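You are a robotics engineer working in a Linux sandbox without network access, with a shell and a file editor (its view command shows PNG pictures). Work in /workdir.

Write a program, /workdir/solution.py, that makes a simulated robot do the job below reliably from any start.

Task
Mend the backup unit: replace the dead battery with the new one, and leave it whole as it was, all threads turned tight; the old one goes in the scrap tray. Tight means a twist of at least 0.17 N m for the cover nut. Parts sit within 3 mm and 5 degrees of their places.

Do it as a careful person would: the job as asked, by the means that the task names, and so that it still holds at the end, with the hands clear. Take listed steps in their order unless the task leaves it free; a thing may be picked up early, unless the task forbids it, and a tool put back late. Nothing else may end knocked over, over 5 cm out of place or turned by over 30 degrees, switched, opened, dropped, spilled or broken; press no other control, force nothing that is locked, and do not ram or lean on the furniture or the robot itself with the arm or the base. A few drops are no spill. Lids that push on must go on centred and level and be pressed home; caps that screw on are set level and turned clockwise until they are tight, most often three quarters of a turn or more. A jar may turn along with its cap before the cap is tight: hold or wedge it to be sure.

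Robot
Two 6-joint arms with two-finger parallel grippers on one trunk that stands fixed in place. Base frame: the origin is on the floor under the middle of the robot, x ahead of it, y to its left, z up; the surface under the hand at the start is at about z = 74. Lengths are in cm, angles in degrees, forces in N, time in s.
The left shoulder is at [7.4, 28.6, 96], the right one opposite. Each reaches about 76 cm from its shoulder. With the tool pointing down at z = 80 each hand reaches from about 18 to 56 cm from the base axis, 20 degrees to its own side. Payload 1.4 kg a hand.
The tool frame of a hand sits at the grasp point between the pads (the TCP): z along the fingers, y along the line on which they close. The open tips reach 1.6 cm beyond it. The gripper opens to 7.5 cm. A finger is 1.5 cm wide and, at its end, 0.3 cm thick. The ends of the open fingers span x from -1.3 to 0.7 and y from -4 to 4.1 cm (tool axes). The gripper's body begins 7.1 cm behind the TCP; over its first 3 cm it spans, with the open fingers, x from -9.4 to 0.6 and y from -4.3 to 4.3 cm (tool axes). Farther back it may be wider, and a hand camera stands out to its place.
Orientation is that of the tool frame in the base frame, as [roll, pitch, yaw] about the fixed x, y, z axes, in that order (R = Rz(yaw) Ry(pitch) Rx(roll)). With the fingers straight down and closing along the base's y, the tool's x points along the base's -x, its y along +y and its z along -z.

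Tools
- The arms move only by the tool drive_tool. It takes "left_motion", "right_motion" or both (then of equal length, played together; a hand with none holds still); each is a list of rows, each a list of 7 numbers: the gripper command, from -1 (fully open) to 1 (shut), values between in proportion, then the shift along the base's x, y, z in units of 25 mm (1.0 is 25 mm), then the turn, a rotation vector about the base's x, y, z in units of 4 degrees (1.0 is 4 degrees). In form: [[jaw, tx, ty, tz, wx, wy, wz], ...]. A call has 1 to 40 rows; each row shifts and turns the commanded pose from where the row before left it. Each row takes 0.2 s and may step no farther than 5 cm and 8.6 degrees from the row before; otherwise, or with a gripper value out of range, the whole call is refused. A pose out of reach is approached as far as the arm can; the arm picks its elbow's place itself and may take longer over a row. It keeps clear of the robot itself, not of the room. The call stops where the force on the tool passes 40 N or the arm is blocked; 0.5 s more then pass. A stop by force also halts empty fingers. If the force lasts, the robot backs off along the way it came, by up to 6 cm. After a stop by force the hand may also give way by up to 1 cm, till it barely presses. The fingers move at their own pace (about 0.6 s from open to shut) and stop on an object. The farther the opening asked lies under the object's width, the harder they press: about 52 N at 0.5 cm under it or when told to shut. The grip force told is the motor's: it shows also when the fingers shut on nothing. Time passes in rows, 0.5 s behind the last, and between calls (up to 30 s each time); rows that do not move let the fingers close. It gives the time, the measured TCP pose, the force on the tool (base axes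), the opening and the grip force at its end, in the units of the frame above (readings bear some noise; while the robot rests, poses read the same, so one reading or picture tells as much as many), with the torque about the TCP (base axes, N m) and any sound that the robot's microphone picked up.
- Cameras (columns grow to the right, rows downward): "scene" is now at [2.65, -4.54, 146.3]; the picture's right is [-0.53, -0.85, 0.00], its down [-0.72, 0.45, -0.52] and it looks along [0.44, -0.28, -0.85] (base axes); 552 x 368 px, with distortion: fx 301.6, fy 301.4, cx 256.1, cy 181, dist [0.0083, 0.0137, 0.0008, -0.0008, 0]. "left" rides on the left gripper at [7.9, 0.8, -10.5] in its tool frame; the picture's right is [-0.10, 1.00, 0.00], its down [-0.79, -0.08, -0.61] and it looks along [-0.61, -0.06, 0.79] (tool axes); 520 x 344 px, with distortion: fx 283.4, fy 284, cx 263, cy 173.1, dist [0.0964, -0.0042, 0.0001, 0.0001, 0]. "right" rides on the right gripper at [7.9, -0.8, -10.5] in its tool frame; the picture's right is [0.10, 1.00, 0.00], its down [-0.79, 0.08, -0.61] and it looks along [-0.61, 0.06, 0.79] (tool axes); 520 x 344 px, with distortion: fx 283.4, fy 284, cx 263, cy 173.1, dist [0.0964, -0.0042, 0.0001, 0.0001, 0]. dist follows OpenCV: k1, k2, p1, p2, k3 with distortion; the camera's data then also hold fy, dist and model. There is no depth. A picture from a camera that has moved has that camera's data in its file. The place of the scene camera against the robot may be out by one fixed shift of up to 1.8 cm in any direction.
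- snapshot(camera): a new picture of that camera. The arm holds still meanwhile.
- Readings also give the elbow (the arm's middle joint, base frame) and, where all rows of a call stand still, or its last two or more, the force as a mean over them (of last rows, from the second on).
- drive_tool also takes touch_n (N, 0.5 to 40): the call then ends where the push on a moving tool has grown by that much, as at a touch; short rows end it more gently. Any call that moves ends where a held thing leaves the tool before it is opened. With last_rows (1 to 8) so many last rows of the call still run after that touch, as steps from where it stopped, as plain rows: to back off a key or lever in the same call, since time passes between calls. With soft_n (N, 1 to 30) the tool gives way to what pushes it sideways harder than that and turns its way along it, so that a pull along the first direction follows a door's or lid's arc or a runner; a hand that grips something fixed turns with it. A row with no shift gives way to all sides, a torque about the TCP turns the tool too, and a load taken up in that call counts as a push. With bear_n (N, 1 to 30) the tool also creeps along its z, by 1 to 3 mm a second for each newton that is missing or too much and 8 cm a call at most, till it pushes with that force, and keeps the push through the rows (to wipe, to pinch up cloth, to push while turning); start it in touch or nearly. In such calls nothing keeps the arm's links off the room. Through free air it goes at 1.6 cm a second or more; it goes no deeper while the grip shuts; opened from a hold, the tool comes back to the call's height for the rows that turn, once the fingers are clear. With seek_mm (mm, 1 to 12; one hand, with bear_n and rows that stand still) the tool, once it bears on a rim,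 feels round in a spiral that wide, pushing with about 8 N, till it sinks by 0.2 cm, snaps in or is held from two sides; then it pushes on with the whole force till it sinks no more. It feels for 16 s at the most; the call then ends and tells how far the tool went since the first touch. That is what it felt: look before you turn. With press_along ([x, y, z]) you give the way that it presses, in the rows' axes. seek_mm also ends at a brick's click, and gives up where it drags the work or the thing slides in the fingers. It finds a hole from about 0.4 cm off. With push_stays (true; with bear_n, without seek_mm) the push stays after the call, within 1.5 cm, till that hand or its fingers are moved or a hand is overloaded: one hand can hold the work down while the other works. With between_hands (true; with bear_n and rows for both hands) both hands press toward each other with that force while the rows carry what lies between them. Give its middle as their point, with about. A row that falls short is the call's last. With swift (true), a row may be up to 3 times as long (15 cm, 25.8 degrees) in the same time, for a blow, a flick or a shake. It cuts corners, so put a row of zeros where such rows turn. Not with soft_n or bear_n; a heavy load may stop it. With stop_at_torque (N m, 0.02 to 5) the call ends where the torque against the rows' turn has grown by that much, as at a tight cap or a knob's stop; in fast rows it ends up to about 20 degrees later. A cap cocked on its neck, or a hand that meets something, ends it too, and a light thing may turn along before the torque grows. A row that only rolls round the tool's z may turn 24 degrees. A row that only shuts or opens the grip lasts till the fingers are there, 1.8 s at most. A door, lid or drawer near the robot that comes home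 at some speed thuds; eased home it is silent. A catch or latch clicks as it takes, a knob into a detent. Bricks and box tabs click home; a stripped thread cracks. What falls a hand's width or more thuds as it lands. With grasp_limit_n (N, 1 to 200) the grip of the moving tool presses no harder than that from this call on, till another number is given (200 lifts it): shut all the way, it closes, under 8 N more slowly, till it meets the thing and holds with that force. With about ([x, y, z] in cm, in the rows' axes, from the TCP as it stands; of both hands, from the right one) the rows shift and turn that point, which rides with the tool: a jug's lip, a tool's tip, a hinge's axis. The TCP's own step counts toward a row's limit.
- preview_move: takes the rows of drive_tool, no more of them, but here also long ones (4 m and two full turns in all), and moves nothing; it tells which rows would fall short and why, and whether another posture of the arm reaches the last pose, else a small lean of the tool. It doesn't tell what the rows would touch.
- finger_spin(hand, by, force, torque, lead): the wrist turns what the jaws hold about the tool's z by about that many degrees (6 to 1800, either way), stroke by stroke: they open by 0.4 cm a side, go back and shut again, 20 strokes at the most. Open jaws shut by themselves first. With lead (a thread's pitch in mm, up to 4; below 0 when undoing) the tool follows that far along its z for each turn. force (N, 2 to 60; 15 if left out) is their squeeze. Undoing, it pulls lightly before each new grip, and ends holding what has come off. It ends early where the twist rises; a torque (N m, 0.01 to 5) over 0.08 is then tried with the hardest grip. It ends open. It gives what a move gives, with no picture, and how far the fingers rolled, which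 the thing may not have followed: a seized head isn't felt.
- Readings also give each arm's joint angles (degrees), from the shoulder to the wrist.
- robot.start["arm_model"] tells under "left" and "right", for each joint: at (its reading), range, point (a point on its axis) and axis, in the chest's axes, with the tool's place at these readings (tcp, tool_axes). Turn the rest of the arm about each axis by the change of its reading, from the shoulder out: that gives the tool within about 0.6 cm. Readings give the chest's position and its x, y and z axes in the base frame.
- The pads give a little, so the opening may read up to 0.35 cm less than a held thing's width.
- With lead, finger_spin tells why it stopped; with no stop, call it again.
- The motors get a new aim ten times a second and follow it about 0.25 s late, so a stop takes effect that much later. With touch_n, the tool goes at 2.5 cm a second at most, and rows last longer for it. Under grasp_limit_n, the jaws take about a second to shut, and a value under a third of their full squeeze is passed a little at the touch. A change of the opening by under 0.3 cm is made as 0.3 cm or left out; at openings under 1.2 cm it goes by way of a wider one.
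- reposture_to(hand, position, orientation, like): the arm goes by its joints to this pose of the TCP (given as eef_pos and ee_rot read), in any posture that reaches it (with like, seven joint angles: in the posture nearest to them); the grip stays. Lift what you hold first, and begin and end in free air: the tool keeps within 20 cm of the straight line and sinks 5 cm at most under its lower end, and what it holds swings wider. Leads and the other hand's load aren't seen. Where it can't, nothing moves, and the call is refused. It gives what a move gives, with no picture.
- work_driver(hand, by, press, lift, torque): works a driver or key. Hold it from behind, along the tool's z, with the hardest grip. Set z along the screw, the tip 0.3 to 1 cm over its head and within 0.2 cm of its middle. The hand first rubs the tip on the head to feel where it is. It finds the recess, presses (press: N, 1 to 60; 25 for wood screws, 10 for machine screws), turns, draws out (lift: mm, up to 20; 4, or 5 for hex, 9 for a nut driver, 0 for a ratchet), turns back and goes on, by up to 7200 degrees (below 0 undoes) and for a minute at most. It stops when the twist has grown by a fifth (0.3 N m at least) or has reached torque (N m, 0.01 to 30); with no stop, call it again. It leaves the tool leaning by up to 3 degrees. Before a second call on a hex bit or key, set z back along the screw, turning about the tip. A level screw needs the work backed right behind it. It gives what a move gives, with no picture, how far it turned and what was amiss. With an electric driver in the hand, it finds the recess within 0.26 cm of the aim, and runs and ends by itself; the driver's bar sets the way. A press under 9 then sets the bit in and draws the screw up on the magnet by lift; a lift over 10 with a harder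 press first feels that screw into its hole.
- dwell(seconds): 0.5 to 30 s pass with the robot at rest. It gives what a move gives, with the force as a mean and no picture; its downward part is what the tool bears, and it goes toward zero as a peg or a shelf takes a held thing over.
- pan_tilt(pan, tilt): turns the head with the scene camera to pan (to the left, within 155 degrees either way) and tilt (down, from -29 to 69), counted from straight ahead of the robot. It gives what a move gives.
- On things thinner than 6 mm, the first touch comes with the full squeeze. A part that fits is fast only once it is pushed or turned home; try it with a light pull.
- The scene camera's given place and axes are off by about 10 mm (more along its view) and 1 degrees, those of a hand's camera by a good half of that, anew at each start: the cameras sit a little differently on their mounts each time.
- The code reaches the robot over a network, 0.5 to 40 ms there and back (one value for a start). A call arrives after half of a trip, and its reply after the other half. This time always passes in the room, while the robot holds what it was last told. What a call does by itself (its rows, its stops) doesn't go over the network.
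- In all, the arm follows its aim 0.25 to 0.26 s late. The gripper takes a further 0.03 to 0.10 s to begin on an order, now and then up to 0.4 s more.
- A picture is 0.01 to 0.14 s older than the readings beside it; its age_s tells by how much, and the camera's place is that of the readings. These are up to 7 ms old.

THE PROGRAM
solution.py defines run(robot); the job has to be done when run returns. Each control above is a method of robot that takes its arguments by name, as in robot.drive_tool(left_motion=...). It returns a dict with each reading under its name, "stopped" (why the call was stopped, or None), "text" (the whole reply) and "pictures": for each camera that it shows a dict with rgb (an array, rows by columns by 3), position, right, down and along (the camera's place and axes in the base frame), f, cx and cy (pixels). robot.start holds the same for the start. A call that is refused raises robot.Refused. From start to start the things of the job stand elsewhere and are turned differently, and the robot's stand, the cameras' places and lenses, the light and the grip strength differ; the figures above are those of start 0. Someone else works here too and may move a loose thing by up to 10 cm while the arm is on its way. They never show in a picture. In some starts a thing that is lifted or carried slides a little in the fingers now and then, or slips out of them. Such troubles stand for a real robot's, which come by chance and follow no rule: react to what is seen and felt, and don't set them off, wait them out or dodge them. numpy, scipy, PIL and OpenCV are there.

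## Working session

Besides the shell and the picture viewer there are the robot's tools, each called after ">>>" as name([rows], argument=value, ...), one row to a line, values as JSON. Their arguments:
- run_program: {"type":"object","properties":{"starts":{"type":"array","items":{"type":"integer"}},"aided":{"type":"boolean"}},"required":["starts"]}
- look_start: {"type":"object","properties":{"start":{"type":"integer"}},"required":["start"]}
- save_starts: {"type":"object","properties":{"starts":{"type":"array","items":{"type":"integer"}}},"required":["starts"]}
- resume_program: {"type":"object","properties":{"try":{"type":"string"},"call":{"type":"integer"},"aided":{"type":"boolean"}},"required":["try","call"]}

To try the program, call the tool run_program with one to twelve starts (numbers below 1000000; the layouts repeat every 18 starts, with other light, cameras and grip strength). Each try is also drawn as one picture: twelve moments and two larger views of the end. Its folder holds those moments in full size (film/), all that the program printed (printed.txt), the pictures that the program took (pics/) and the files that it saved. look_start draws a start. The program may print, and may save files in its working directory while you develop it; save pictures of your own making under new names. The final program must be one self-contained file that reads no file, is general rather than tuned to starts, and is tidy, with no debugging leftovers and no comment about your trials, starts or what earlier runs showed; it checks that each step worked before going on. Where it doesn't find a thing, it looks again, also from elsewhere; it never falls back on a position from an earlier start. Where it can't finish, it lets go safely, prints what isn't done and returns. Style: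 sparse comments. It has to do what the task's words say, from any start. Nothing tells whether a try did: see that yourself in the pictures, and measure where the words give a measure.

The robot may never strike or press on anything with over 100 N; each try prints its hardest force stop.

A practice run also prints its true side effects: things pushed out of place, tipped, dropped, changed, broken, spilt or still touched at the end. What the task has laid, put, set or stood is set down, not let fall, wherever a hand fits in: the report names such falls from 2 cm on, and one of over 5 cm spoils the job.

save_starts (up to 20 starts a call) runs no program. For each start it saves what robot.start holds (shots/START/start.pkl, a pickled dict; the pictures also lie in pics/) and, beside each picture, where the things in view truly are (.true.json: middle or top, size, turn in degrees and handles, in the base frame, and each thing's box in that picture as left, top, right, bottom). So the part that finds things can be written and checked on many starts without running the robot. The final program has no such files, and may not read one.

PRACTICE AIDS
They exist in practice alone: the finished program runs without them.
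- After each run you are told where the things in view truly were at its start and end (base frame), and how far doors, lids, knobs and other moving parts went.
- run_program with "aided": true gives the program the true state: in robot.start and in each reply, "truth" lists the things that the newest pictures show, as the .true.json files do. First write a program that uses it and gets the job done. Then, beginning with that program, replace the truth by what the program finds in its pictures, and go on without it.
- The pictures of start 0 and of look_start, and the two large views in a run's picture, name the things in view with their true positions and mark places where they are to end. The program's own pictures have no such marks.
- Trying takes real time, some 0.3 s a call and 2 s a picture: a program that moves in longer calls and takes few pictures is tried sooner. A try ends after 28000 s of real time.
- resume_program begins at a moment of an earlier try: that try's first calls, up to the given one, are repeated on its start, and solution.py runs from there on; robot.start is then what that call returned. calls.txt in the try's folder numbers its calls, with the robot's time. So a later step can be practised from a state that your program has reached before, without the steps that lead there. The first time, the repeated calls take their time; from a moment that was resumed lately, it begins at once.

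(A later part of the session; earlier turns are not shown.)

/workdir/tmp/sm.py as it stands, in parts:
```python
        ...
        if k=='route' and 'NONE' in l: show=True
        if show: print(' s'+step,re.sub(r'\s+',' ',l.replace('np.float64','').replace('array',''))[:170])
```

```bash
cd /workdir && python tmp/sm.py 036_ | grep -v " push\| do [0-9.]* True False\| do [0-9.]* False True\|route .* NONE\|s1[23].*rubbed\|s0.* see" | awk '!/gauge/ || /in tool \[ *-?[0-9]\.[3-9]/' | cut -c1-150; grep -v "snap" runs/036_start68/log.txt | sed -n '/STEP 2 /,$p' | sed 's/  */ /g' | cut -c1-220 | grep -v "undo\|back \[" | head -40
```

```text
## 036_start55
 s7 272 523 see dead battery 0.40 fit 0.72 184 like 0.39 [-0.07 -0.07 0.56 -0.31 -0.49 0.03] err [ 0.82 -0.54 0.56 0.56]
 s7 272 523 see dead battery 1.50 fit 0.74 184 like 0.40 [-0.06 -0.09 0.58 -0.62 -0.61 0.02] err [ 0.83 -0.55 0.58 0.55]
 s7 275 533 see dead battery 0.40 fit 0.80 238 like 0.73 [-1.16 0.5 -0.26 -0.07 0.53 0.22] err [-0.21 0.02 -0.26 0.74]
 s10 339 624 rubbed [-0. -0.11 3.11 0.03 0.03 -0.19] [ 6.5 0.5 -0.3]
 s13 477 857 above right nut 1 (0, 0) [-0.04 0.01 1.54 0.05 0.44 0.03]
## 036_start58
 s12 396 694 above left nut 1 (0, 0) [-0.01 -0.01 1.68 -0.35 0.55 0.07]
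## 036_start59
 s10 351 654 rubbed [ 0.02 -0.04 3.34 0.14 0.25 -0.03] [ 5.3 -2.1 -1.3]
 s13 482 892 above right nut 1 (0, 0) [ 0.05 0.01 1.63 -0.05 0.36 0.11]
 s13 489 902 above right nut 2 (0, 0) [-0.04 0.08 1.6 -0.05 0.12 0.13]
 s13 497 912 above right nut 3 [0.1 0. ] [0.08 0.03 1.52 0.02 0.98 0.05]
## 036_start61
 s1 60 115 see new battery 0.40 fit 0.41 418 like 0.46 [ 1.48 0.07 0.21 0.29 -0.11 -1.87] err [-1.37 1.9 0.21 0.66]
 s1 60 115 see new battery 1.50 fit 0.87 420 like 0.82 [ 3.33 -1.81 0.15 -0.05 -0.56 -2.62] err [ 0.45 0.04 0.15 -0.09]
 s1 71 136 see new battery 0.40 fit 0.85 421 like 0.82 [ 0.99 -1.8 0.22 0.15 -0.28 -1.02] err [0.31 0.1 0.22 0.66]
## 036_start64
 s6 270 512 see contact bridge 0.40 fit 0.47 105 like 0.75 [ 0.07 -0.28 0.36 0.19 -0.06 0.3 ] err [-0.01 0.13 0.24 0.12]
 s6 270 512 see contact bridge 1.50 fit 0.48 105 like 0.76 [ 0.07 -0.24 0.34 0.29 -0.06 0.33] err [-0.01 0.17 0.22 0.16]
 s9 330 604 see contact bridge 0.40 fit 0.44 115 like 0.73 [-0.02 0.1 0.23 0.02 -0.01 -0.22] err [-0.04 0.27 0.12 -0.06]
 s13 578 1009 above right nut 1 (0, 0) [0.03 0.07 1.55 0.19 0.53 0.14]
## 036_start67
 s1 59 124 see new battery 0.40 fit 0.84 417 like 0.81 [ 1.78 1.11 0.08 -0.43 -0.03 3.59] err [ 0.04 -0.39 0.08 -0.1 ]
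 s10 381 682 rubbed [-0.15 -0.13 3.35 -0.24 0.33 -0.21] [ 5. -2.2 -0.2]
 s12 416 731 see left nut 0.40 fit 0.00 76 like -0.02 [-0. -0. 0. -0. 0. -0.] err [ -5.24 2.45 -0. -47.75]
 s12 416 731 see left nut 1.50 fit 0.97 41 like 0.88 [ 4.82 -2.6 0.16 0. 0.06 0.24] err [ -0.42 -0.15 0.16 -47.51]
 s12 422 740 TROUBLE the fingers are held off the left nut
## 036_start68
 s2 176 314 TROUBLE there is no way to move the left nut
 s2 176 314 TROUBLE there is no way to move the left nut
 s2 176 314 TROUBLE there is no way to move the left nut
 s2 176 314 TROUBLE there is no way to move the left nut
 s2 176 314 TROUBLE there is no way to move the left nut
 s2 176 314 TROUBLE there is no way to move the left nut
 s2 177 316 STOPPED stopped in row 1 (left hand): the force on the tool changed by as much as was asked; the commanded pose now lies on the row's line
## 036_start70
 s1 55 103 see new battery 0.40 fit 0.52 380 like 0.54 [ 1.06 -1.14 -0.05 -0.4 -0.1 2.12] err [-0.04 1.13 -0.05 0.47]
 s1 55 103 see new battery 1.50 fit 0.96 374 like 0.82 [ 1.49 -2.1 -0.17 -0.13 0.4 2.65] err [ 0.42 0.15 -0.17 1. ]
 s1 67 128 gauge new battery fit 0.84 51 in tool [-0.44 -0.01 -0.1 -0.07 -1.19 -0.18] width 4.28 [35.24 30.78 30.44]
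 s7 274 526 TROUBLE the scrap tray is not where it was
 s7 277 534 spot scrap tray 0.66 (([ 48.74, -16.16, 73.82]), (-99.0)) err [ 1.64 1.24 -0.18 0.48]
 s12 411 720 above left nut 1 (0, 0) [ 0.03 0.08 1.56 -0.24 0.85 0.07]
## 036_start71
 s1 57 113 see new battery 0.40 fit 0.11 291 like 0.32 [ 0.8 0.25 0.49 -0.06 -0.24 0.4 ] err [-5.53 1.97 0.49 3.68]
 s1 57 113 see new battery 1.50 fit 0.77 246 like 0.79 [ 6.69 -1.62 -0.21 -0.02 0.21 -2.73] err [ 0.38 0.09 -0.21 0.55]
 s1 68 136 see new battery 0.40 fit 0.10 291 like 0.29 [ 0.51 0.48 0.32 0. -0.04 0.26] err [-5.71 2.09 0.32 4.64]
 s1 68 136 see new battery 1.50 fit 0.81 250 like 0.80 [ 6.63 -1.66 -0.28 -0.21 0.07 -3.7 ] err [ 0.41 -0.03 -0.28 0.68]
 s1 79 159 see new battery 0.40 fit 0.09 290 like 0.25 [ 0.2 1.08 0.22 0.05 -0.13 0.63] err [-6.19 2.64 0.22 5.13]
 s1 79 159 see new battery 1.50 fit 0.80 248 like 0.80 [ 6.86 -1.56 -0.27 -0.14 0.05 -4.06] err [ 0.48 0.02 -0.27 0.45]
 s1 90 182 see new battery 0.40 fit 0.12 291 like 0.30 [ 0.53 0.34 0.33 0.07 -0.1 -0.02] err [-5.08 1.98 0.33 3.25]
 s1 90 182 see new battery 1.50 fit 0.80 247 like 0.79 [ 6.06 -1.59 -0.25 -0.12 0.05 -2.68] err [ 0.45 0.06 -0.25 0.59]
 s1 101 205 see new battery 0.40 fit 0.79 268 like 0.82 [ 1.04 -1.73 -0.18 -0.21 -0.29 5.58] err [ 0.3 -0. -0.18 -1.22]
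## 036_start72
 s5 283 509 SHORT [ 0.15 -5.7 -0.91 5.37 0.23 -0.03]
 s5 286 512 SHORT [ 0.26 -3.96 -5.97 7.81 0.3 -0.07]
 s5 287 513 TROUBLE something lies under the clamp bar
 s5 295 525 see clamp bar 0.40 fit 0.49 250 like 0.82 [ 0.21 -0.01 0.15 -0.03 -0.2 -0.51] err [ 0.07 0.42 0.14 -0.31]
 s12 816 1280 seat left nut 0.86 [ 0.26 0.09 0.14 -0.14 -0.05 -0.01]
 s12 816 1280 TROUBLE the left nut does not get tight
 s12 864 1341 seat left nut 0.88 [ 0.29 0.05 0.16 -0.19 0.13 -0.01]
## 036_start74
 s13 587 1074 STOPPED stopped in row 9 (left hand): the held thing left the tool; the commanded pose is now the measured one
## 036_start78
 s9 369 656 rubbed [-0. -0.05 0.22 0.07 -0.13 -0.17] [ 8. -1. -1.4]
 s10 398 694 seat clamp bar 0.82 [ 0.02 0.01 -0. 2.79 -0.35 -0.09]
86 154 === STEP 2 take off the left nut cpu 27
86 154 stroke left 30 -320 -185 -255
88 163 travel right 1 0 [-55. -5. 92. 75. 90. 0.] miss [ 0.92 0.07 -0.5 2.56 -4.25 -0.72]
89 169 travel left 0 0 [ -1. 48. 59. 63. 61. -69.] miss [-0.12 -0.09 0.32 -0.53 0.04 -0.04]
90 169 see backup unit 0.40 fit 0.96 708 like 0.81 [-0.02 0. -0.06 0.14 -0.01 -0.16] err [ 0.08 0.2 -0.01 0.55]
94 173 reach left nut [ 0.06 -0.1 0.06 0.09 -0.55 -0.16]
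167 301 pull [-0.04 0.04 0.1 -0.47 0.43 0.2 ] [-4.7 2.7 -9.3]
173 311 pull [ 0.4 -0.01 1.39 -0.03 -0.97 0.01] [-5. 1.5 -0.7]
174 313 pull [ 0.39 -0.03 2.53 -0.11 -1.01 0.04] [ 7. -1.7 -1. ]
175 314 lift left nut [-0.03 0.07 0.18 0.18 -0.06 0.01] [ 1.1 -0.2 -2.6]
176 314 gauge left nut fit 0.82 40 in tool [-0.2 -0.01 -0.22 0.04 -0.06 -0.05] width 2.23 [35.23 30.58 30.64]
176 314 route left nut NONE
176 314 route left nut NONE
176 314 TROUBLE there is no way to move the left nut
176 314 route left nut NONE
176 314 route left nut NONE
176 314 TROUBLE there is no way to move the left nut
176 314 route left nut NONE
176 314 route left nut NONE
176 314 TROUBLE there is no way to move the left nut
176 314 route left nut NONE
176 314 route left nut NONE
176 314 TROUBLE there is no way to move the left nut
176 314 route left nut NONE
176 314 route left nut NONE
176 314 TROUBLE there is no way to move the left nut
176 314 route left nut NONE
176 314 route left nut NONE
176 314 TROUBLE there is no way to move the left nut
176 314 route left nut NONE
176 314 route left nut NONE
177 316 STOPPED stopped in row 1 (left hand): the force on the tool changed by as much as was asked; the commanded pose now lies on the row's line, as far along as the tool got
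181 323 travel left 1 0 [-55. -5. 92. 75. 90. 0.] miss [ 0.38 0.25 -1.39 1.58 -0.48 1.07]
```

```bash
cd /workdir && f() { grep -v "snap" runs/$1/log.txt | awk -v a=$2 -v b=$3 '$1>=a && $1<=b' | sed 's/  */ /g; s/np.float64//g' | cut -c1-190; echo; }; f 036_start71 46 101 | grep "push"; f 036_start72 278 296; f 036_start72 560 870 | grep -v "^.* do .* False False" | awk 'NR<14 || NR%3==0' | head -50;  f 036_start67 414 430; f 036_start74 575 600
```

```text
46 89 push right [66.06 -6.97 78.27] [59.23 -5.45 78.27] [ 31. 73. 58. -1. 117. -69.] expect [65.37 -6.59] 151.28
51 99 pushed [-0.1 -0.07 0.08 -0.29 -0.31 -0.43] [-11.3 -5.9 11.9]
52 105 pushed [-0.34 -0.92 -1.43 -0.11 1.78 -0.59] [8.3 1.8 0.1]
57 113 pushed to [72.06 -8.21] 148.55
57 113 push right [65.97 -6.95 78.27] [59.11 -5.56 78.27] [ 31. 72. 60. -2. 116. -70.] expect [65.28 -6.59] 152.37
62 122 pushed [ 0.05 0.13 0.25 0.08 -0.02 -0.42] [-3.6 -1.9 9.7]
63 128 pushed [-0.14 -0.9 -1.4 0.15 1.5 -0.52] [7.4 0.9 1.7]
68 136 pushed to [71.9 -8.25] 148.68
68 136 push right [65.81 -7. 78.27] [58.95 -5.63 78.27] [ 31. 71. 61. -3. 115. -70.] expect [65.11 -6.64] 152.50
73 146 pushed [-0.18 -0.09 0.08 -0.82 -0.2 -0.85] [-10.2 -5.5 11.6]
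74 152 pushed [-0.06 -0.99 -1.48 0.1 1.5 -0.62] [ 4.9 -1.1 3.3]
79 159 pushed to [71.97 -8.19] 148.45
79 159 push right [65.89 -6.92 78.27] [59.03 -5.52 78.27] [ 31. 72. 60. -2. 116. -70.] expect [65.19 -6.56] 152.27
84 168 pushed [-0.05 -0.08 0.14 -0.34 -0.33 -0.54] [-8.1 -3.8 12.2]
85 174 pushed [-0.05 -0.83 -1.4 -0.01 1.35 -0.41] [11. 3.7 -1.4]
90 182 pushed to [71.25 -8.15] 149.59
90 182 push right [65.14 -7. 78.27] [59.1 -3.45 78.27] [ 31. 69. 65. -5. 115. -71.] expect [65.06 -4.99] 143.20
95 191 pushed [ 0.16 0.15 -0. 0.26 -0.46 -0.06] [-2.7 -0.4 7.9]
96 196 pushed [ 0.62 -1.18 -0.31 -0.16 -0.51 -1.36] [6.8 1.2 2.7]
101 205 pushed to [66.11 -6.72] 148.78
279 503 lift clamp bar [ 0.02 -0.09 0.15 -0.29 -0.43 0.14] [ 0.8 -0.7 -3.5]
280 503 gauge clamp bar fit 0.66 218 in tool [-0.23 0. -0.04 0.17 0.18 0.28] width 5.50 [127.97 110.9 110.79]
281 507 travel left 1 5 [ 67. 44. 88. 22. 108. 33.] miss [ 0.11 -1.94 0.48 0.15 -0.03 -0.27]
282 507 gauge clamp bar fit 0.68 218 in tool [ 0. -0.01 -0.01 -0.23 -0.17 -0.09] width 5.50 [141.14 122.75 123.55]
283 509 SHORT [ 0.15 -5.7 -0.91 5.37 0.23 -0.03]
285 511 put clamp bar 0.20 [-0.1 -0.11 5.25 -0.9 -0.72 -0.23] [-1.1 3.4 -0.2]
286 512 SHORT [ 0.26 -3.96 -5.97 7.81 0.3 -0.07]
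287 513 TROUBLE something lies under the clamp bar
287 513 route clamp bar l x-0.0 yaw90 lean32 ->(62,18,-135) c3.6
288 517 travel left 2 4 [ 9. 60. 59. 35. 71. -31.] miss [-0.09 0.19 0.27 0.14 0.05 -0.1 ]
289 517 gauge clamp bar fit 0.53 219 in tool [ 0.05 -0.01 -0.02 0.03 -0.67 0.03] width 5.50 [100.88 87.95 85.49]
291 521 put clamp bar 0.20 [ 0.15 0.02 0.11 0.15 -0.33 0.22] [ 5.5 -0.3 6.5]
295 525 see clamp bar 0.40 fit 0.49 250 like 0.82 [ 0.21 -0.01 0.15 -0.03 -0.2 -0.51] err [ 0.07 0.42 0.14 -0.31]
295 525 see clamp bar 1.50 fit 0.50 250 like 0.82 [ 0.21 -0. 0.15 -0.13 -0.26 -0.54] err [ 0.07 0.43 0.14 -0.33]
295 525 === STEP 6 take off the contact bridge cpu 35
295 525 route contact bridge r x0.0 yaw90 lean8 ->(42,-36,-75) c5.3

561 956 STOPPED stopped in row 4 (right hand): the torque grew by the amount asked; the commanded pose is now the measured one
561 956 do 2224.71 True False [ 0.12 -0. 0.04 0.12 -0.37 0. ] [-6.9 -3.2 -2. ] [ 0.16 -0.09 -0.1 ] 2.14
571 970 STOPPED stopped in row 4 (right hand): the torque grew by the amount asked; the commanded pose is now the measured one
571 970 do 2264.71 True False [ 0.11 0.04 0.12 0.26 -1.04 -0. ] [-4.6 -1.9 -2.6] [ 0.05 0.03 -0.01] 2.11
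581 984 STOPPED stopped in row 5 (right hand): the torque grew by the amount asked; the commanded pose is now the measured one
581 984 do 2305.63 True False [ 0.1 0.04 0.15 0.31 -1. -0. ] [-5.3 -3.4 -1.1] [ 0.1 0.04 -0.06] 2.14
591 997 STOPPED stopped in row 3 (right hand): the torque grew by the amount asked; the commanded pose is now the measured one
591 997 do 2349.79 True False [ 0.12 0.15 0.09 0.13 -0.78 0. ] [-9.1 -4.5 -2.4] [ 0.07 0.02 -0.12] 2.27
601 1011 STOPPED stopped in row 5 (right hand): the torque grew by the amount asked; the commanded pose is now the measured one
601 1011 do 2389.79 True False [-0.02 0.09 0.09 0.16 -0.83 -0. ] [ 2.4 1.8 -1.9] [-0.06 -0.06 -0.03] 2.11
611 1023 STOPPED stopped in row 3 (right hand): the torque grew by the amount asked; the commanded pose is now the measured one
611 1023 do 2431.70 True False [ 0.07 0.1 0.09 -0.01 -0.67 0. ] [-7.8 -3.6 -2.9] [ 0.12 -0.06 -0.1 ] 2.27
621 1035 STOPPED stopped in row 3 (right hand): the torque grew by the amount asked; the commanded pose is now the measured one
631 1048 STOPPED stopped in row 4 (right hand): the torque grew by the amount asked; the commanded pose is now the measured one
641 1062 do 2551.70 True False [ 0.04 0.01 0.06 0.01 -0.65 0. ] [-8.1 -4. -2.1] [ 0.02 -0.14 -0.19] 2.11
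661 1087 STOPPED stopped in row 3 (right hand): the torque grew by the amount asked; the commanded pose is now the measured one
671 1100 do 2671.70 True False [ 0.01 0.02 0.01 0.04 -0.84 -0. ] [-6.2 -3.1 -1.2] [-0.08 0.3 -0.01] 2.11
691 1125 STOPPED stopped in row 3 (right hand): the torque grew by the amount asked; the commanded pose is now the measured one
701 1138 do 2791.70 True False [ 0.04 0.1 0.04 0.07 -0.8 -0. ] [-5.8 -3.4 -1.6] [ 0.3 0.02 -0.06] 2.11
721 1162 STOPPED stopped in row 3 (right hand): the torque grew by the amount asked; the commanded pose is now the measured one
731 1175 do 2911.70 True False [-0. 0.02 -0.03 0.12 -0.83 -0. ] [-4.8 -1.1 -0.6] [ 0.13 0.44 -0.14] 2.11
751 1200 STOPPED stopped in row 3 (right hand): the torque grew by the amount asked; the commanded pose is now the measured one
761 1213 do 3031.83 True False [-0.03 -0.04 0.06 -0.02 -0.68 0. ] [-7.3 -3.2 -2.6] [ 0.14 -0.1 -0.12] 2.11
781 1237 STOPPED stopped in row 3 (right hand): the torque grew by the amount asked; the commanded pose is now the measured one
791 1250 do 3151.83 True False [ 0. -0.01 -0.08 -0.14 -0.7 0. ] [-6.4 -3.5 -2.7] [ 0.02 0.11 -0.08] 2.11
811 1274 STOPPED stopped in row 3 (right hand): the torque grew by the amount asked; the commanded pose is now the measured one
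816 1280 seat left nut 0.86 [ 0.26 0.09 0.14 -0.14 -0.05 -0.01]
818 1282 travel right 1 0 [31. 45. 69. 28. 88. -2.] miss [ 0.16 -0.31 0.13 0.32 0.09 0.27]
825 1290 STOPPED stopped in row 4 (right hand): the torque grew by the amount asked; the commanded pose is now the measured one
835 1304 do 41.37 True False [-0.06 -0.02 -0.16 0.29 -0.34 0. ] [-8.7 -2.9 -2.6] [ 0.07 0.1 -0.13] 2.18
855 1330 STOPPED stopped in row 2 (right hand): the torque grew by the amount asked; the commanded pose is now the measured one
864 1341 see backup unit 0.40 fit 0.76 188 like 0.83 [ 0.01 0.1 -0.04 -0.14 -0.21 -0.6 ] err [0.34 0.44 0.01 0.61]
864 1341 stroke right 15 -275 -60 -170
868 1347 reach right nut [ 0.12 0.03 0.09 -0.01 0.05 0.06]
415 731 travel left 2 3 [ -8. 30. 108. 27. 90. 0.] miss [-0.08 -0.32 0.17 -0.29 -0.03 -0.13]
416 731 see left nut 0.40 fit 0.00 76 like -0.02 [-0. -0. 0. -0. 0. -0.] err [ -5.24 2.45 -0. -47.75]
416 731 see left nut 1.50 fit 0.97 41 like 0.88 [ 4.82 -2.6 0.16 0. 0.06 0.24] err [ -0.42 -0.15 0.16 -47.51]
421 738 reach left nut [-0.54 -0.47 -0.9 -0.6 1.41 -0.61]
422 740 TROUBLE the fingers are held off the left nut
422 740 stroke left 0 -35 175 160
424 745 travel left 4 4 [-10. 43. 86. 50. 90. 84.] miss [-0.16 -0.16 0.37 -0.23 -0.64 -0.29]
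425 745 see left nut 0.40 fit 1.00 34 like 0.63 [ 0.94 -0.41 0.01 -0. 0.04 0.12] err [-0.08 -0.26 0.01 37.49]
427 748 reach left nut [ 0.13 0.05 -0.05 0.05 -0.03 -0.03]
429 751 lift left nut [ 0.02 0.13 0.04 0.21 -0. 0.03] [ 0.7 0.1 -3.1]
430 751 gauge left nut fit 0.69 33 in tool [-0.1 0. -0.08 0. -0.54 -0. ] width 2.26 [18.89 16.42 16.5 ]

577 1058 STOPPED stopped in row 6 (left hand): the torque grew by the amount asked; the commanded pose is now the measured one
577 1058 do 2226.92 True False [ 0.38 0.21 -0.05 0.46 -0.99 0. ] [-5.1 2.5 -2. ] [-0.07 -0.14 -0.03] 2.13
582 1065 do 2260.94 False False [-0.1 -0.03 -0.17 -0.04 0.17 0.01] [-5.6 0. 1.4] [ 0.18 -0.07 0.04] 2.21
587 1074 STOPPED stopped in row 9 (left hand): the held thing left the tool; the commanded pose is now the measured one
587 1074 do 2280.94 True False [ 1.5 0.02 0.03 -0.94 -3.27 -0.03] [-5.6 1.7 -1.2] [-0.01 -0.11 -0.05] 0.00
592 1082 do 2347.95 False False [-0.23 0.02 -0.12 0.41 0.69 0.01] [-7.8 1.2 2.3] [-0.06 -0.11 0.07] 2.24
597 1088 STOPPED stopped in row 3 (left hand): the torque grew by the amount asked; the commanded pose is now the measured one
597 1088 do 2367.95 True False [-0.08 -0.01 -0.15 -1.03 -0.04 0.01] [-4.4 0.5 -1.3] [-0.02 0.03 -0.11] 2.29
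```

```bash
cd /workdir && wc -l src/*.py && cat src/a_geometry.py src/f_arm.py
```

```text
  215 src/a_geometry.py
  385 src/c_vision.py
  142 src/d_parts.py
   98 src/e_ground.py
  214 src/f_arm.py
  228 src/g_plan.py
  331 src/h_bench.py
  408 src/i_job.py
 2021 total
"""Replaces the dead battery of the backup unit. Lengths in cm, angles in degrees, forces in N."""
import contextlib
import copy
import functools
import itertools

import cv2
import numpy as np
from scipy.optimize import least_squares
from scipy.spatial.transform import Rotation
import sys; sys.path.insert(0, '/workdir/dev'); from hooks import *  #DEV

TABLE = 74.0
UP = np.array([0.0, 0.0, 1.0])
FLIP = np.diag([-1.0, 1.0, -1.0])


class Trouble(Exception):
    """A step did not work."""


class Elsewhere(Trouble):
    """A thing is not where it was thought to be."""

    def __init__(self, thing):
        super().__init__(f'the {thing.name} is not where it was')
        self.thing = thing


# ---------------------------------------------------------------- geometry

def rot(vector):
    return Rotation.from_rotvec(vector, degrees=True).as_matrix()


def rotvec(R):
    return Rotation.from_matrix(R).as_rotvec(degrees=True)


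def about(axis, angle):
    angle = np.radians(angle)
    i, j = (axis + 1) % 3, (axis + 2) % 3
    R = np.zeros(np.shape(angle) + (3, 3))
    R[..., axis, axis] = 1
    R[..., i, i] = R[..., j, j] = np.cos(angle)
    R[..., j, i] = np.sin(angle)
    R[..., i, j] = -np.sin(angle)
    return R


def rx(angle):
    return about(0, angle)


def ry(angle):
    return about(1, angle)


def rz(angle):
    return about(2, angle)


def down(yaw, lean=0.0):
    """Tool axes with the fingers down, leaning towards the direction yaw."""
    return rz(yaw) @ ry(-np.asarray(lean)) @ FLIP


def pose(R=np.eye(3), p=(0, 0, 0)):
    T = np.zeros(np.broadcast_shapes(np.shape(R)[:-2], np.shape(p)[:-1]) + (4, 4))
    T[..., :3, :3] = R
    T[..., :3, 3] = p
    T[..., 3, 3] = 1
    return T


def standing(x, y, yaw, z=TABLE):
    return pose(rz(yaw), np.stack(np.broadcast_arrays(x, y, z), -1))


def raised(T, height):
    return pose(p=height * UP) @ T


def inv(T):
    R = np.swapaxes(T[..., :3, :3], -1, -2)
    return pose(R, -(R @ T[..., :3, 3:])[..., 0])


def apply(T, points):
    points = np.asarray(points, float)
    shift = T[..., None, :3, 3] if points.ndim > 1 else T[..., :3, 3]
    return points @ np.swapaxes(T[..., :3, :3], -1, -2) + shift


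def norm(v):
    return np.linalg.norm(v, axis=-1)


def unit(v):
    return v / np.maximum(norm(v), 1e-9)[..., None]


def bearing(v):
    return np.degrees(np.arctan2(v[..., 1], v[..., 0]))


def yaw_of(T):
    return bearing(T[..., :2, 0])


def levelled(T):
    return standing(T[0, 3], T[1, 3], yaw_of(T))


def gap(A, B):
    return np.r_[B[:3, 3] - A[:3, 3], rotvec(B[:3, :3] @ A[:3, :3].T)]


def twist(x):
    return pose(rot(x[..., 3:6]), x[..., :3])


def untwist(T):
    return gap(np.eye(4), T)


def shifted(T, d):
    """The pose that lies the gap d from T."""
    return pose(rot(d[..., 3:]) @ T[:3, :3], T[:3, 3] + d[..., :3])


def between(A, B, step, turn):
    d = gap(A, B)
    n = int(max(norm(d[:3]) / step, norm(d[3:]) / turn)) + 1
    return shifted(A, np.arange(1, n + 1)[:, None] / n * d)


def combos(*axes):
    return [a.ravel() for a in np.meshgrid(*axes, indexing='ij')]


# ---------------------------------------------------------------- kinematics

LIMITS = np.array([[-148, 173], [-88, 118], [22, 175], [-87, 87], [2, 178], [-118, 118]], float)
UPPER_ARM, FOREARM, WRIST_LINK = 26.4, np.array([24.5, 0, 6]), 7.4
WRIST_TO_TCP = np.array([4.4, 0, 16.63])


def shoulder(side):
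    return np.array([6.0, 30.0 * side, 96.0])


def fk(side, q):
    q = np.moveaxis(np.asarray(q), -1, 0)
    R = rz(-side * q[0])
    p = shoulder(side) + R @ [2, 0, 0]
    for angle, link in ((q[1], UPPER_ARM * UP), (q[2] - 90, FOREARM), (q[3] - 90, -WRIST_LINK * UP)):
        R = R @ ry(angle)
        p = p + R @ link
    R = R @ rx(side * (q[4] - 90)) @ rz(side * q[5]) @ FLIP
    return pose(R, p + R @ WRIST_TO_TCP)


def ik(side, T):
    """Joint angles for tool poses; the elbow comes out overstretched where they are out of reach."""
    x, y, z = np.moveaxis(T[..., :3, 3] - T[..., :3, :3] @ WRIST_TO_TCP - shoulder(side), -1, 0)
    heading = np.arctan2(y, x)
    M = rz(-np.degrees(heading)) @ T[..., :3, :3] @ FLIP
    pitch = np.arctan2(M[..., 0, 2], M[..., 2, 2])
    r = np.hypot(x, y) - 2 + WRIST_LINK * np.sin(pitch)
    z = z + WRIST_LINK * np.cos(pitch)
    a, b = UPPER_ARM, norm(FOREARM)
    c = (r * r + z * z - a * a - b * b) / (2 * a * b)
    bend = np.arccos(np.clip(c, -1, 1))
    q2 = np.arctan2(r, z) - np.arctan2(b * np.sin(bend), a + b * np.cos(bend))
    q3 = bend + np.arctan2(FOREARM[2], FOREARM[0]) - np.maximum(c - 1, 0)
    q5 = np.pi / 2 - side * np.arcsin(np.clip(M[..., 1, 2], -1, 1))
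    q6 = side * np.arctan2(M[..., 1, 0], M[..., 1, 1])
    return np.degrees(np.stack([-side * heading, q2, q3, pitch + np.pi - q2 - q3, q5, q6], -1))


def slack(q):
    return np.minimum(q - LIMITS[:, 0], LIMITS[:, 1] - q).min(-1)


def jacobian(side, q, point=(0, 0, 0)):
    T = fk(side, np.vstack([q, q + 1e-3 * np.eye(6)])) @ pose(p=point)
    return 1e3 * np.array([gap(T[0], U) for U in T[1:]]).T


def rising(side, q):
    """Joint angles that take the tool straight up from q, 2 cm at a time, with the wrist kept still."""
    path = [q]
    for _ in range(13):
        J = jacobian(side, path[-1])[:3, :3]
        step = np.linalg.solve(J.T @ J + 0.002 * np.eye(3), 2 * J[2])
        path.append(np.clip(path[-1] + [*step, 0, 0, 0], LIMITS[:, 0] + 2, LIMITS[:, 1] - 2))


def eased(rows):
    """Fractions of a way that takes so many rows at full speed, starting and ending gently."""
    k = np.arange(1, int(rows) + 4)
    speed = np.minimum(k, k[::-1]).clip(0, 3)
    return np.cumsum(speed) / speed.sum()


def paced(side, corners):
    """Rows along a chain of joint angles."""
    corners = np.array(corners)
    rows = np.maximum(np.abs(np.diff(corners, axis=0)).max(1) / 7, norm(np.diff(fk(side, corners)[:, :3, 3], axis=0)) / 3.5)
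    at = np.r_[0, np.cumsum(rows)]
    return np.transpose([np.interp(at[-1] * eased(at[-1]), at, q) for q in corners.T])


# ---------------------------------------------------------------- the arms

FRICTION = np.array([0.23, 0.88, 0.58, 0.5, 0.45, 0.32])  # how far a motor trails its command
PLAY = np.array([0.16, 0.07, 0.03, 0.07, 0.08, 0.08])  # how far a link trails its motor
STIFFNESS = np.repeat([146, 18], 3)  # N cm per degree
ROW_UNITS = np.repeat([2.5, 4], 3)


class Link:
    """The robot and its latest readings."""

    def __init__(self, robot):
        self.robot, self.readings = robot, dict(robot.start)
        note_call(robot.start); DEV['calls'] = 0  #DEV

    def call(self, name, **arguments):
        try:
            reply = getattr(self.robot, name)(**arguments)
        except self.robot.Refused as refusal:
            raise Trouble(f'{name} was refused ({refusal})') from refusal
        self.readings.update(reply)
        note_call(reply)  #DEV
        return reply


class Arm:
    """A soft arm. Joint angles and poses are calibrated ones; commands allow for friction and load."""

    def __init__(self, link, name):
        self.link, self.name, self.side = link, name, 1 if name == 'left' else -1
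        self.offset, self.play, self.base = np.zeros(6), np.zeros(6), np.eye(4)
        self.mount, self.mount_fit, self.jaw = None, -1.0, -1.0
        self.load, self.hold, self.weight = None, None, 0.0
        self.lag = np.r_[np.zeros(6), FRICTION]  # the error of the commanded pose, and the joints' friction
        self.doubt = np.diag(0.07 * self.lag) ** 2
        self._read()
        self._rebase()

    def _rebase(self):
        """Rows only tell changes to the robot's command; takes it to be the measured pose now."""
        self.aim, self.aim_q, self.heading = fk(self.side, self.raw), self.raw, np.zeros(6)
        self.lag[:6] = self.doubt[:6] = self.doubt[:, :6] = 0
        self.doubt[:6, :6] = np.diag(np.repeat([0.25, 0.4], 3)) ** 2

    def restart(self):
        self._rebase()
        self.link.call('reposture_to', hand=self.name, position=self.reading('eef_pos').tolist(),
                       orientation=self.reading('ee_rot').tolist(), like=self.reading('joint angles').tolist())
        self._read()

    def reading(self, key):
        return np.array(self.link.readings[f'{self.name}_{key}'])

    def _read(self):
        q, scale = np.delete(self.reading('joint angles'), 2), np.repeat([200, 33], 3)
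        T = pose(Rotation.from_euler('xyz', self.reading('ee_rot'), degrees=True).as_matrix(), self.reading('eef_pos'))
        J = scale[:, None] * jacobian(self.side, q)
        self.raw = q + np.linalg.solve(J.T @ J + 1100 * np.eye(6), J.T @ (scale * gap(fk(self.side, q), T)))

    def fk(self, q):
        return self.base @ fk(self.side, q)

    def ik(self, T):
        return ik(self.side, inv(self.base) @ T)

    def room(self, T):
        return slack(self.ik(T) - self.offset)

    @property
    def q(self):
        return self.raw + self.offset + self.play

    @property
    def T(self):
        return self.fk(self.q)

    @property
    def width(self):
        return float(self.reading('width'))

    def _send(self, aims, **options):
        rows = []
        for T in aims:
            for U in between(self.aim, T, *((14, 25.5) if options.get('swift') else (4.9, 8.5))):
                row = (gap(self.aim, U) / ROW_UNITS).round(2)
                rows.append([self.jaw, *row.tolist()])
                self.aim = shifted(self.aim, row * ROW_UNITS)
        for i in range(0, len(rows), 40):
            reply = self.link.call('drive_tool', **{self.name + '_motion': rows[i:i + 40]}, **options)
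            self._read()
            keep('moves3', dict(call=DEV['calls'], arm=self.name, raw=self.raw, aim=self.aim, aim_q=self.aim_q, heading=self.heading, weight=self.weight, mode=DEV.get('mode'), F=self.reading('contact_force'), M=self.reading('torque'), lag=self.lag.copy(), width=self.width, stopped=reply['stopped'], rows=len(rows) - i))  #DEV
            if reply['stopped']:
                log('STOPPED', reply['stopped'])  #DEV
                self._rebase()
                return False
        return True

    def _rubbing(self, q):
        """The way and the share in which each joint's friction acts; the shoulder's grows with the reach."""
        reach = norm((apply(fk(self.side, q), -WRIST_TO_TCP) - shoulder(self.side))[:2])
        return self.heading * [1, 0.1 + reach / 44, 1, 1, 1, 1]

    def follow(self, path, free=True, push=0.0, opening=None, **options):
        """Goes through joint angles, pushing down with that force if met. Free moves teach the lag."""
        start = at = turned_at = self.q
        aims = []
        if opening is not None:
            self.jaw, aims = float(np.clip(1 - opening / 3.75, -1, 1)), [self.aim]
        for q in path:
            go = np.abs(q - at) > 0.06
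            turned_at = np.where(go & (np.sign(q - at) != self.heading), at, turned_at)
            self.heading, at = np.where(go, np.sign(q - at), self.heading), np.where(go, q, at)
            self.aim_q = np.where(go, q - self.offset + self.heading * PLAY + self._rubbing(q) * self.lag[6:], self.aim_q)
            sag = (self.weight - push) * np.degrees(jacobian(self.side, q)[2]) / STIFFNESS
            aims.append(shifted(fk(self.side, np.clip(self.aim_q + sag, *LIMITS.T)), self.lag[:6]))
        DEV['mode'] = dict(free=free, push=push, n=len(path), options=options, start=start - self.offset, at=at - self.offset, turned_at=turned_at - self.offset)  #DEV
        arrived = self._send(aims, **options)
        self.play = np.clip(turned_at - self.raw - self.offset, -PLAY, PLAY)
        if arrived and free and not push:
            miss = gap(self.T, self.fk(at))
            if norm(miss[:3]) > 3.5 or norm(miss[3:]) > 7:
                log('SHORT', self.q - at)  #DEV
                self.restart()
                return False
            self._learn((at != start) & ((self.q - turned_at) * self.heading > np.where(turned_at == start, 0.02, 2.5)))
        return arrived

    def _learn(self, moved):
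        """A Kalman step on the lag, from the joints that have come to rest behind their command."""
        self.doubt += np.diag(np.r_[np.repeat([0.013, 0.06], 3), 0.01 * FRICTION]) ** 2
        if moved.any():
            spread, rubbing = np.linalg.pinv(jacobian(self.side, self.raw), 1e-3), self._rubbing(self.raw)
            H = np.c_[spread, np.diag(rubbing)][moved]
            miss = (self.aim_q - self.raw - rubbing * self.lag[6:])[moved]
            S = H @ self.doubt @ H.T + np.diag(0.12 * (0.3 + FRICTION[moved])) ** 2 + 0.003 * H[:, :3] @ H[:, :3].T
            K = self.doubt @ H.T @ np.linalg.inv(S * max(1, miss @ np.linalg.solve(S, miss) / 12))
            self.lag, self.doubt = self.lag + K @ miss, self.doubt - K @ H @ self.doubt
            self.aim_q = self.aim_q - spread @ K[:6] @ miss

    def line(self, T, step=2.5, **options):
        end, d = self.ik(T), gap(self.T, T)
        if slack(end - self.offset) < -4:
            raise Trouble(f'the {self.name} arm does not reach')
        shares = eased(max(norm(d[:3]), np.abs(end - self.q).max() / 3) / step)
        return self.follow(self.ik(shifted(self.T, shares[:, None] * d)), **options)

    def nudge(self, T, point=(0, 0, 0), tolerance=(0.05, 0.05, 0.1, 0.6, 0.6, 0.4), **options):
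        """A fine step towards T with those joints that are worth unsticking."""
        J = jacobian(self.side, self.q, point) / np.array(tolerance)[:, None]
        miss = gap(self.T @ pose(p=point), T @ pose(p=point)) / tolerance

        def step(use):
            dq = np.linalg.lstsq(J * use, miss, rcond=None)[0]
            return dq * (np.abs(dq) > 0.07)

        def cost(dq):
            scatter = (dq != 0) * np.where(np.sign(dq) == self.heading, 0.05, 0.12) * (0.4 + FRICTION)
            return ((J @ dq - miss) ** 2).sum() + ((J * scatter) ** 2).sum()

        return self.follow([self.q + min(map(step, itertools.product((0, 1), repeat=6)), key=cost)], **options)

    def settle(self, T, within):
        for _ in range(4):
            miss = norm(gap(self.T, T)[:3])
            if miss > 0.5:
                self.line(T, step=1)
            elif miss > within:
                self.nudge(T)

    def pulls(self, T, height):
        """Pulls lightly at what is gripped at the pose T; tells whether it comes up."""
        self.line(raised(T, height), step=0.4, push=-1.5)
        log('pull', gap(T, self.T), self.reading('contact_force'))  #DEV
        return self.T[2, 3] > T[2, 3] + 0.45 * height

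    def relax(self):
        """Brings the command to where the arm is, so that it stays there when it lets go."""
        self.heading, self.aim_q = np.zeros(6), self.raw
        self.follow([self.q], free=False)

    def grip(self, opening, **options):
        self.follow([], free=False, opening=opening, **options)

    def points(self):
        """Points on the hand and on what it holds, in tool axes."""
        points = hand_with_fingers(self.width)
        return np.vstack([points, apply(inv(self.hold.T), self.load.points)]) if self.load else points

    def links(self):
        """Convex sets of points round the upper arm, the forearm and the hand."""
        cube = np.transpose(combos(*[(-5.5, 5.5)] * 3))
        joints = shoulder(self.side), self.reading('elbow'), apply(self.T, [-4.4, 0, -24])
        return [np.vstack([a + cube, b + cube]) for a, b in zip(joints, joints[1:])] + [apply(self.T, self.points())]

    def _snapshot(self):
        return View(self.link.call('snapshot', camera=self.name)['pictures'][self.name])

    def find_mount(self):
        """Measures how the camera sits on the hand."""
        self.grip(5.5)
        view = self._snapshot()
        match = view.fit_fingers(self.width, inv(view.camera) @ fk(self.side, self.raw))
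        log('mount', match.fit, untwist(inv(inv(view.camera) @ fk(self.side, self.raw)) @ match.T))  #DEV
        if match.fit > self.mount_fit:
            self.mount, self.mount_fit = match.T, match.fit

    def look(self):
        view = self._snapshot()
        view.camera = self.T @ inv(self.mount)
        view.hide_fingers(self.width, self.mount)
        keep_view(view, self.name, self.link.readings, mount=self.mount, raw=self.raw, offset=self.offset, heading=self.heading, play=self.play, base=self.base)  #DEV
        return view
```

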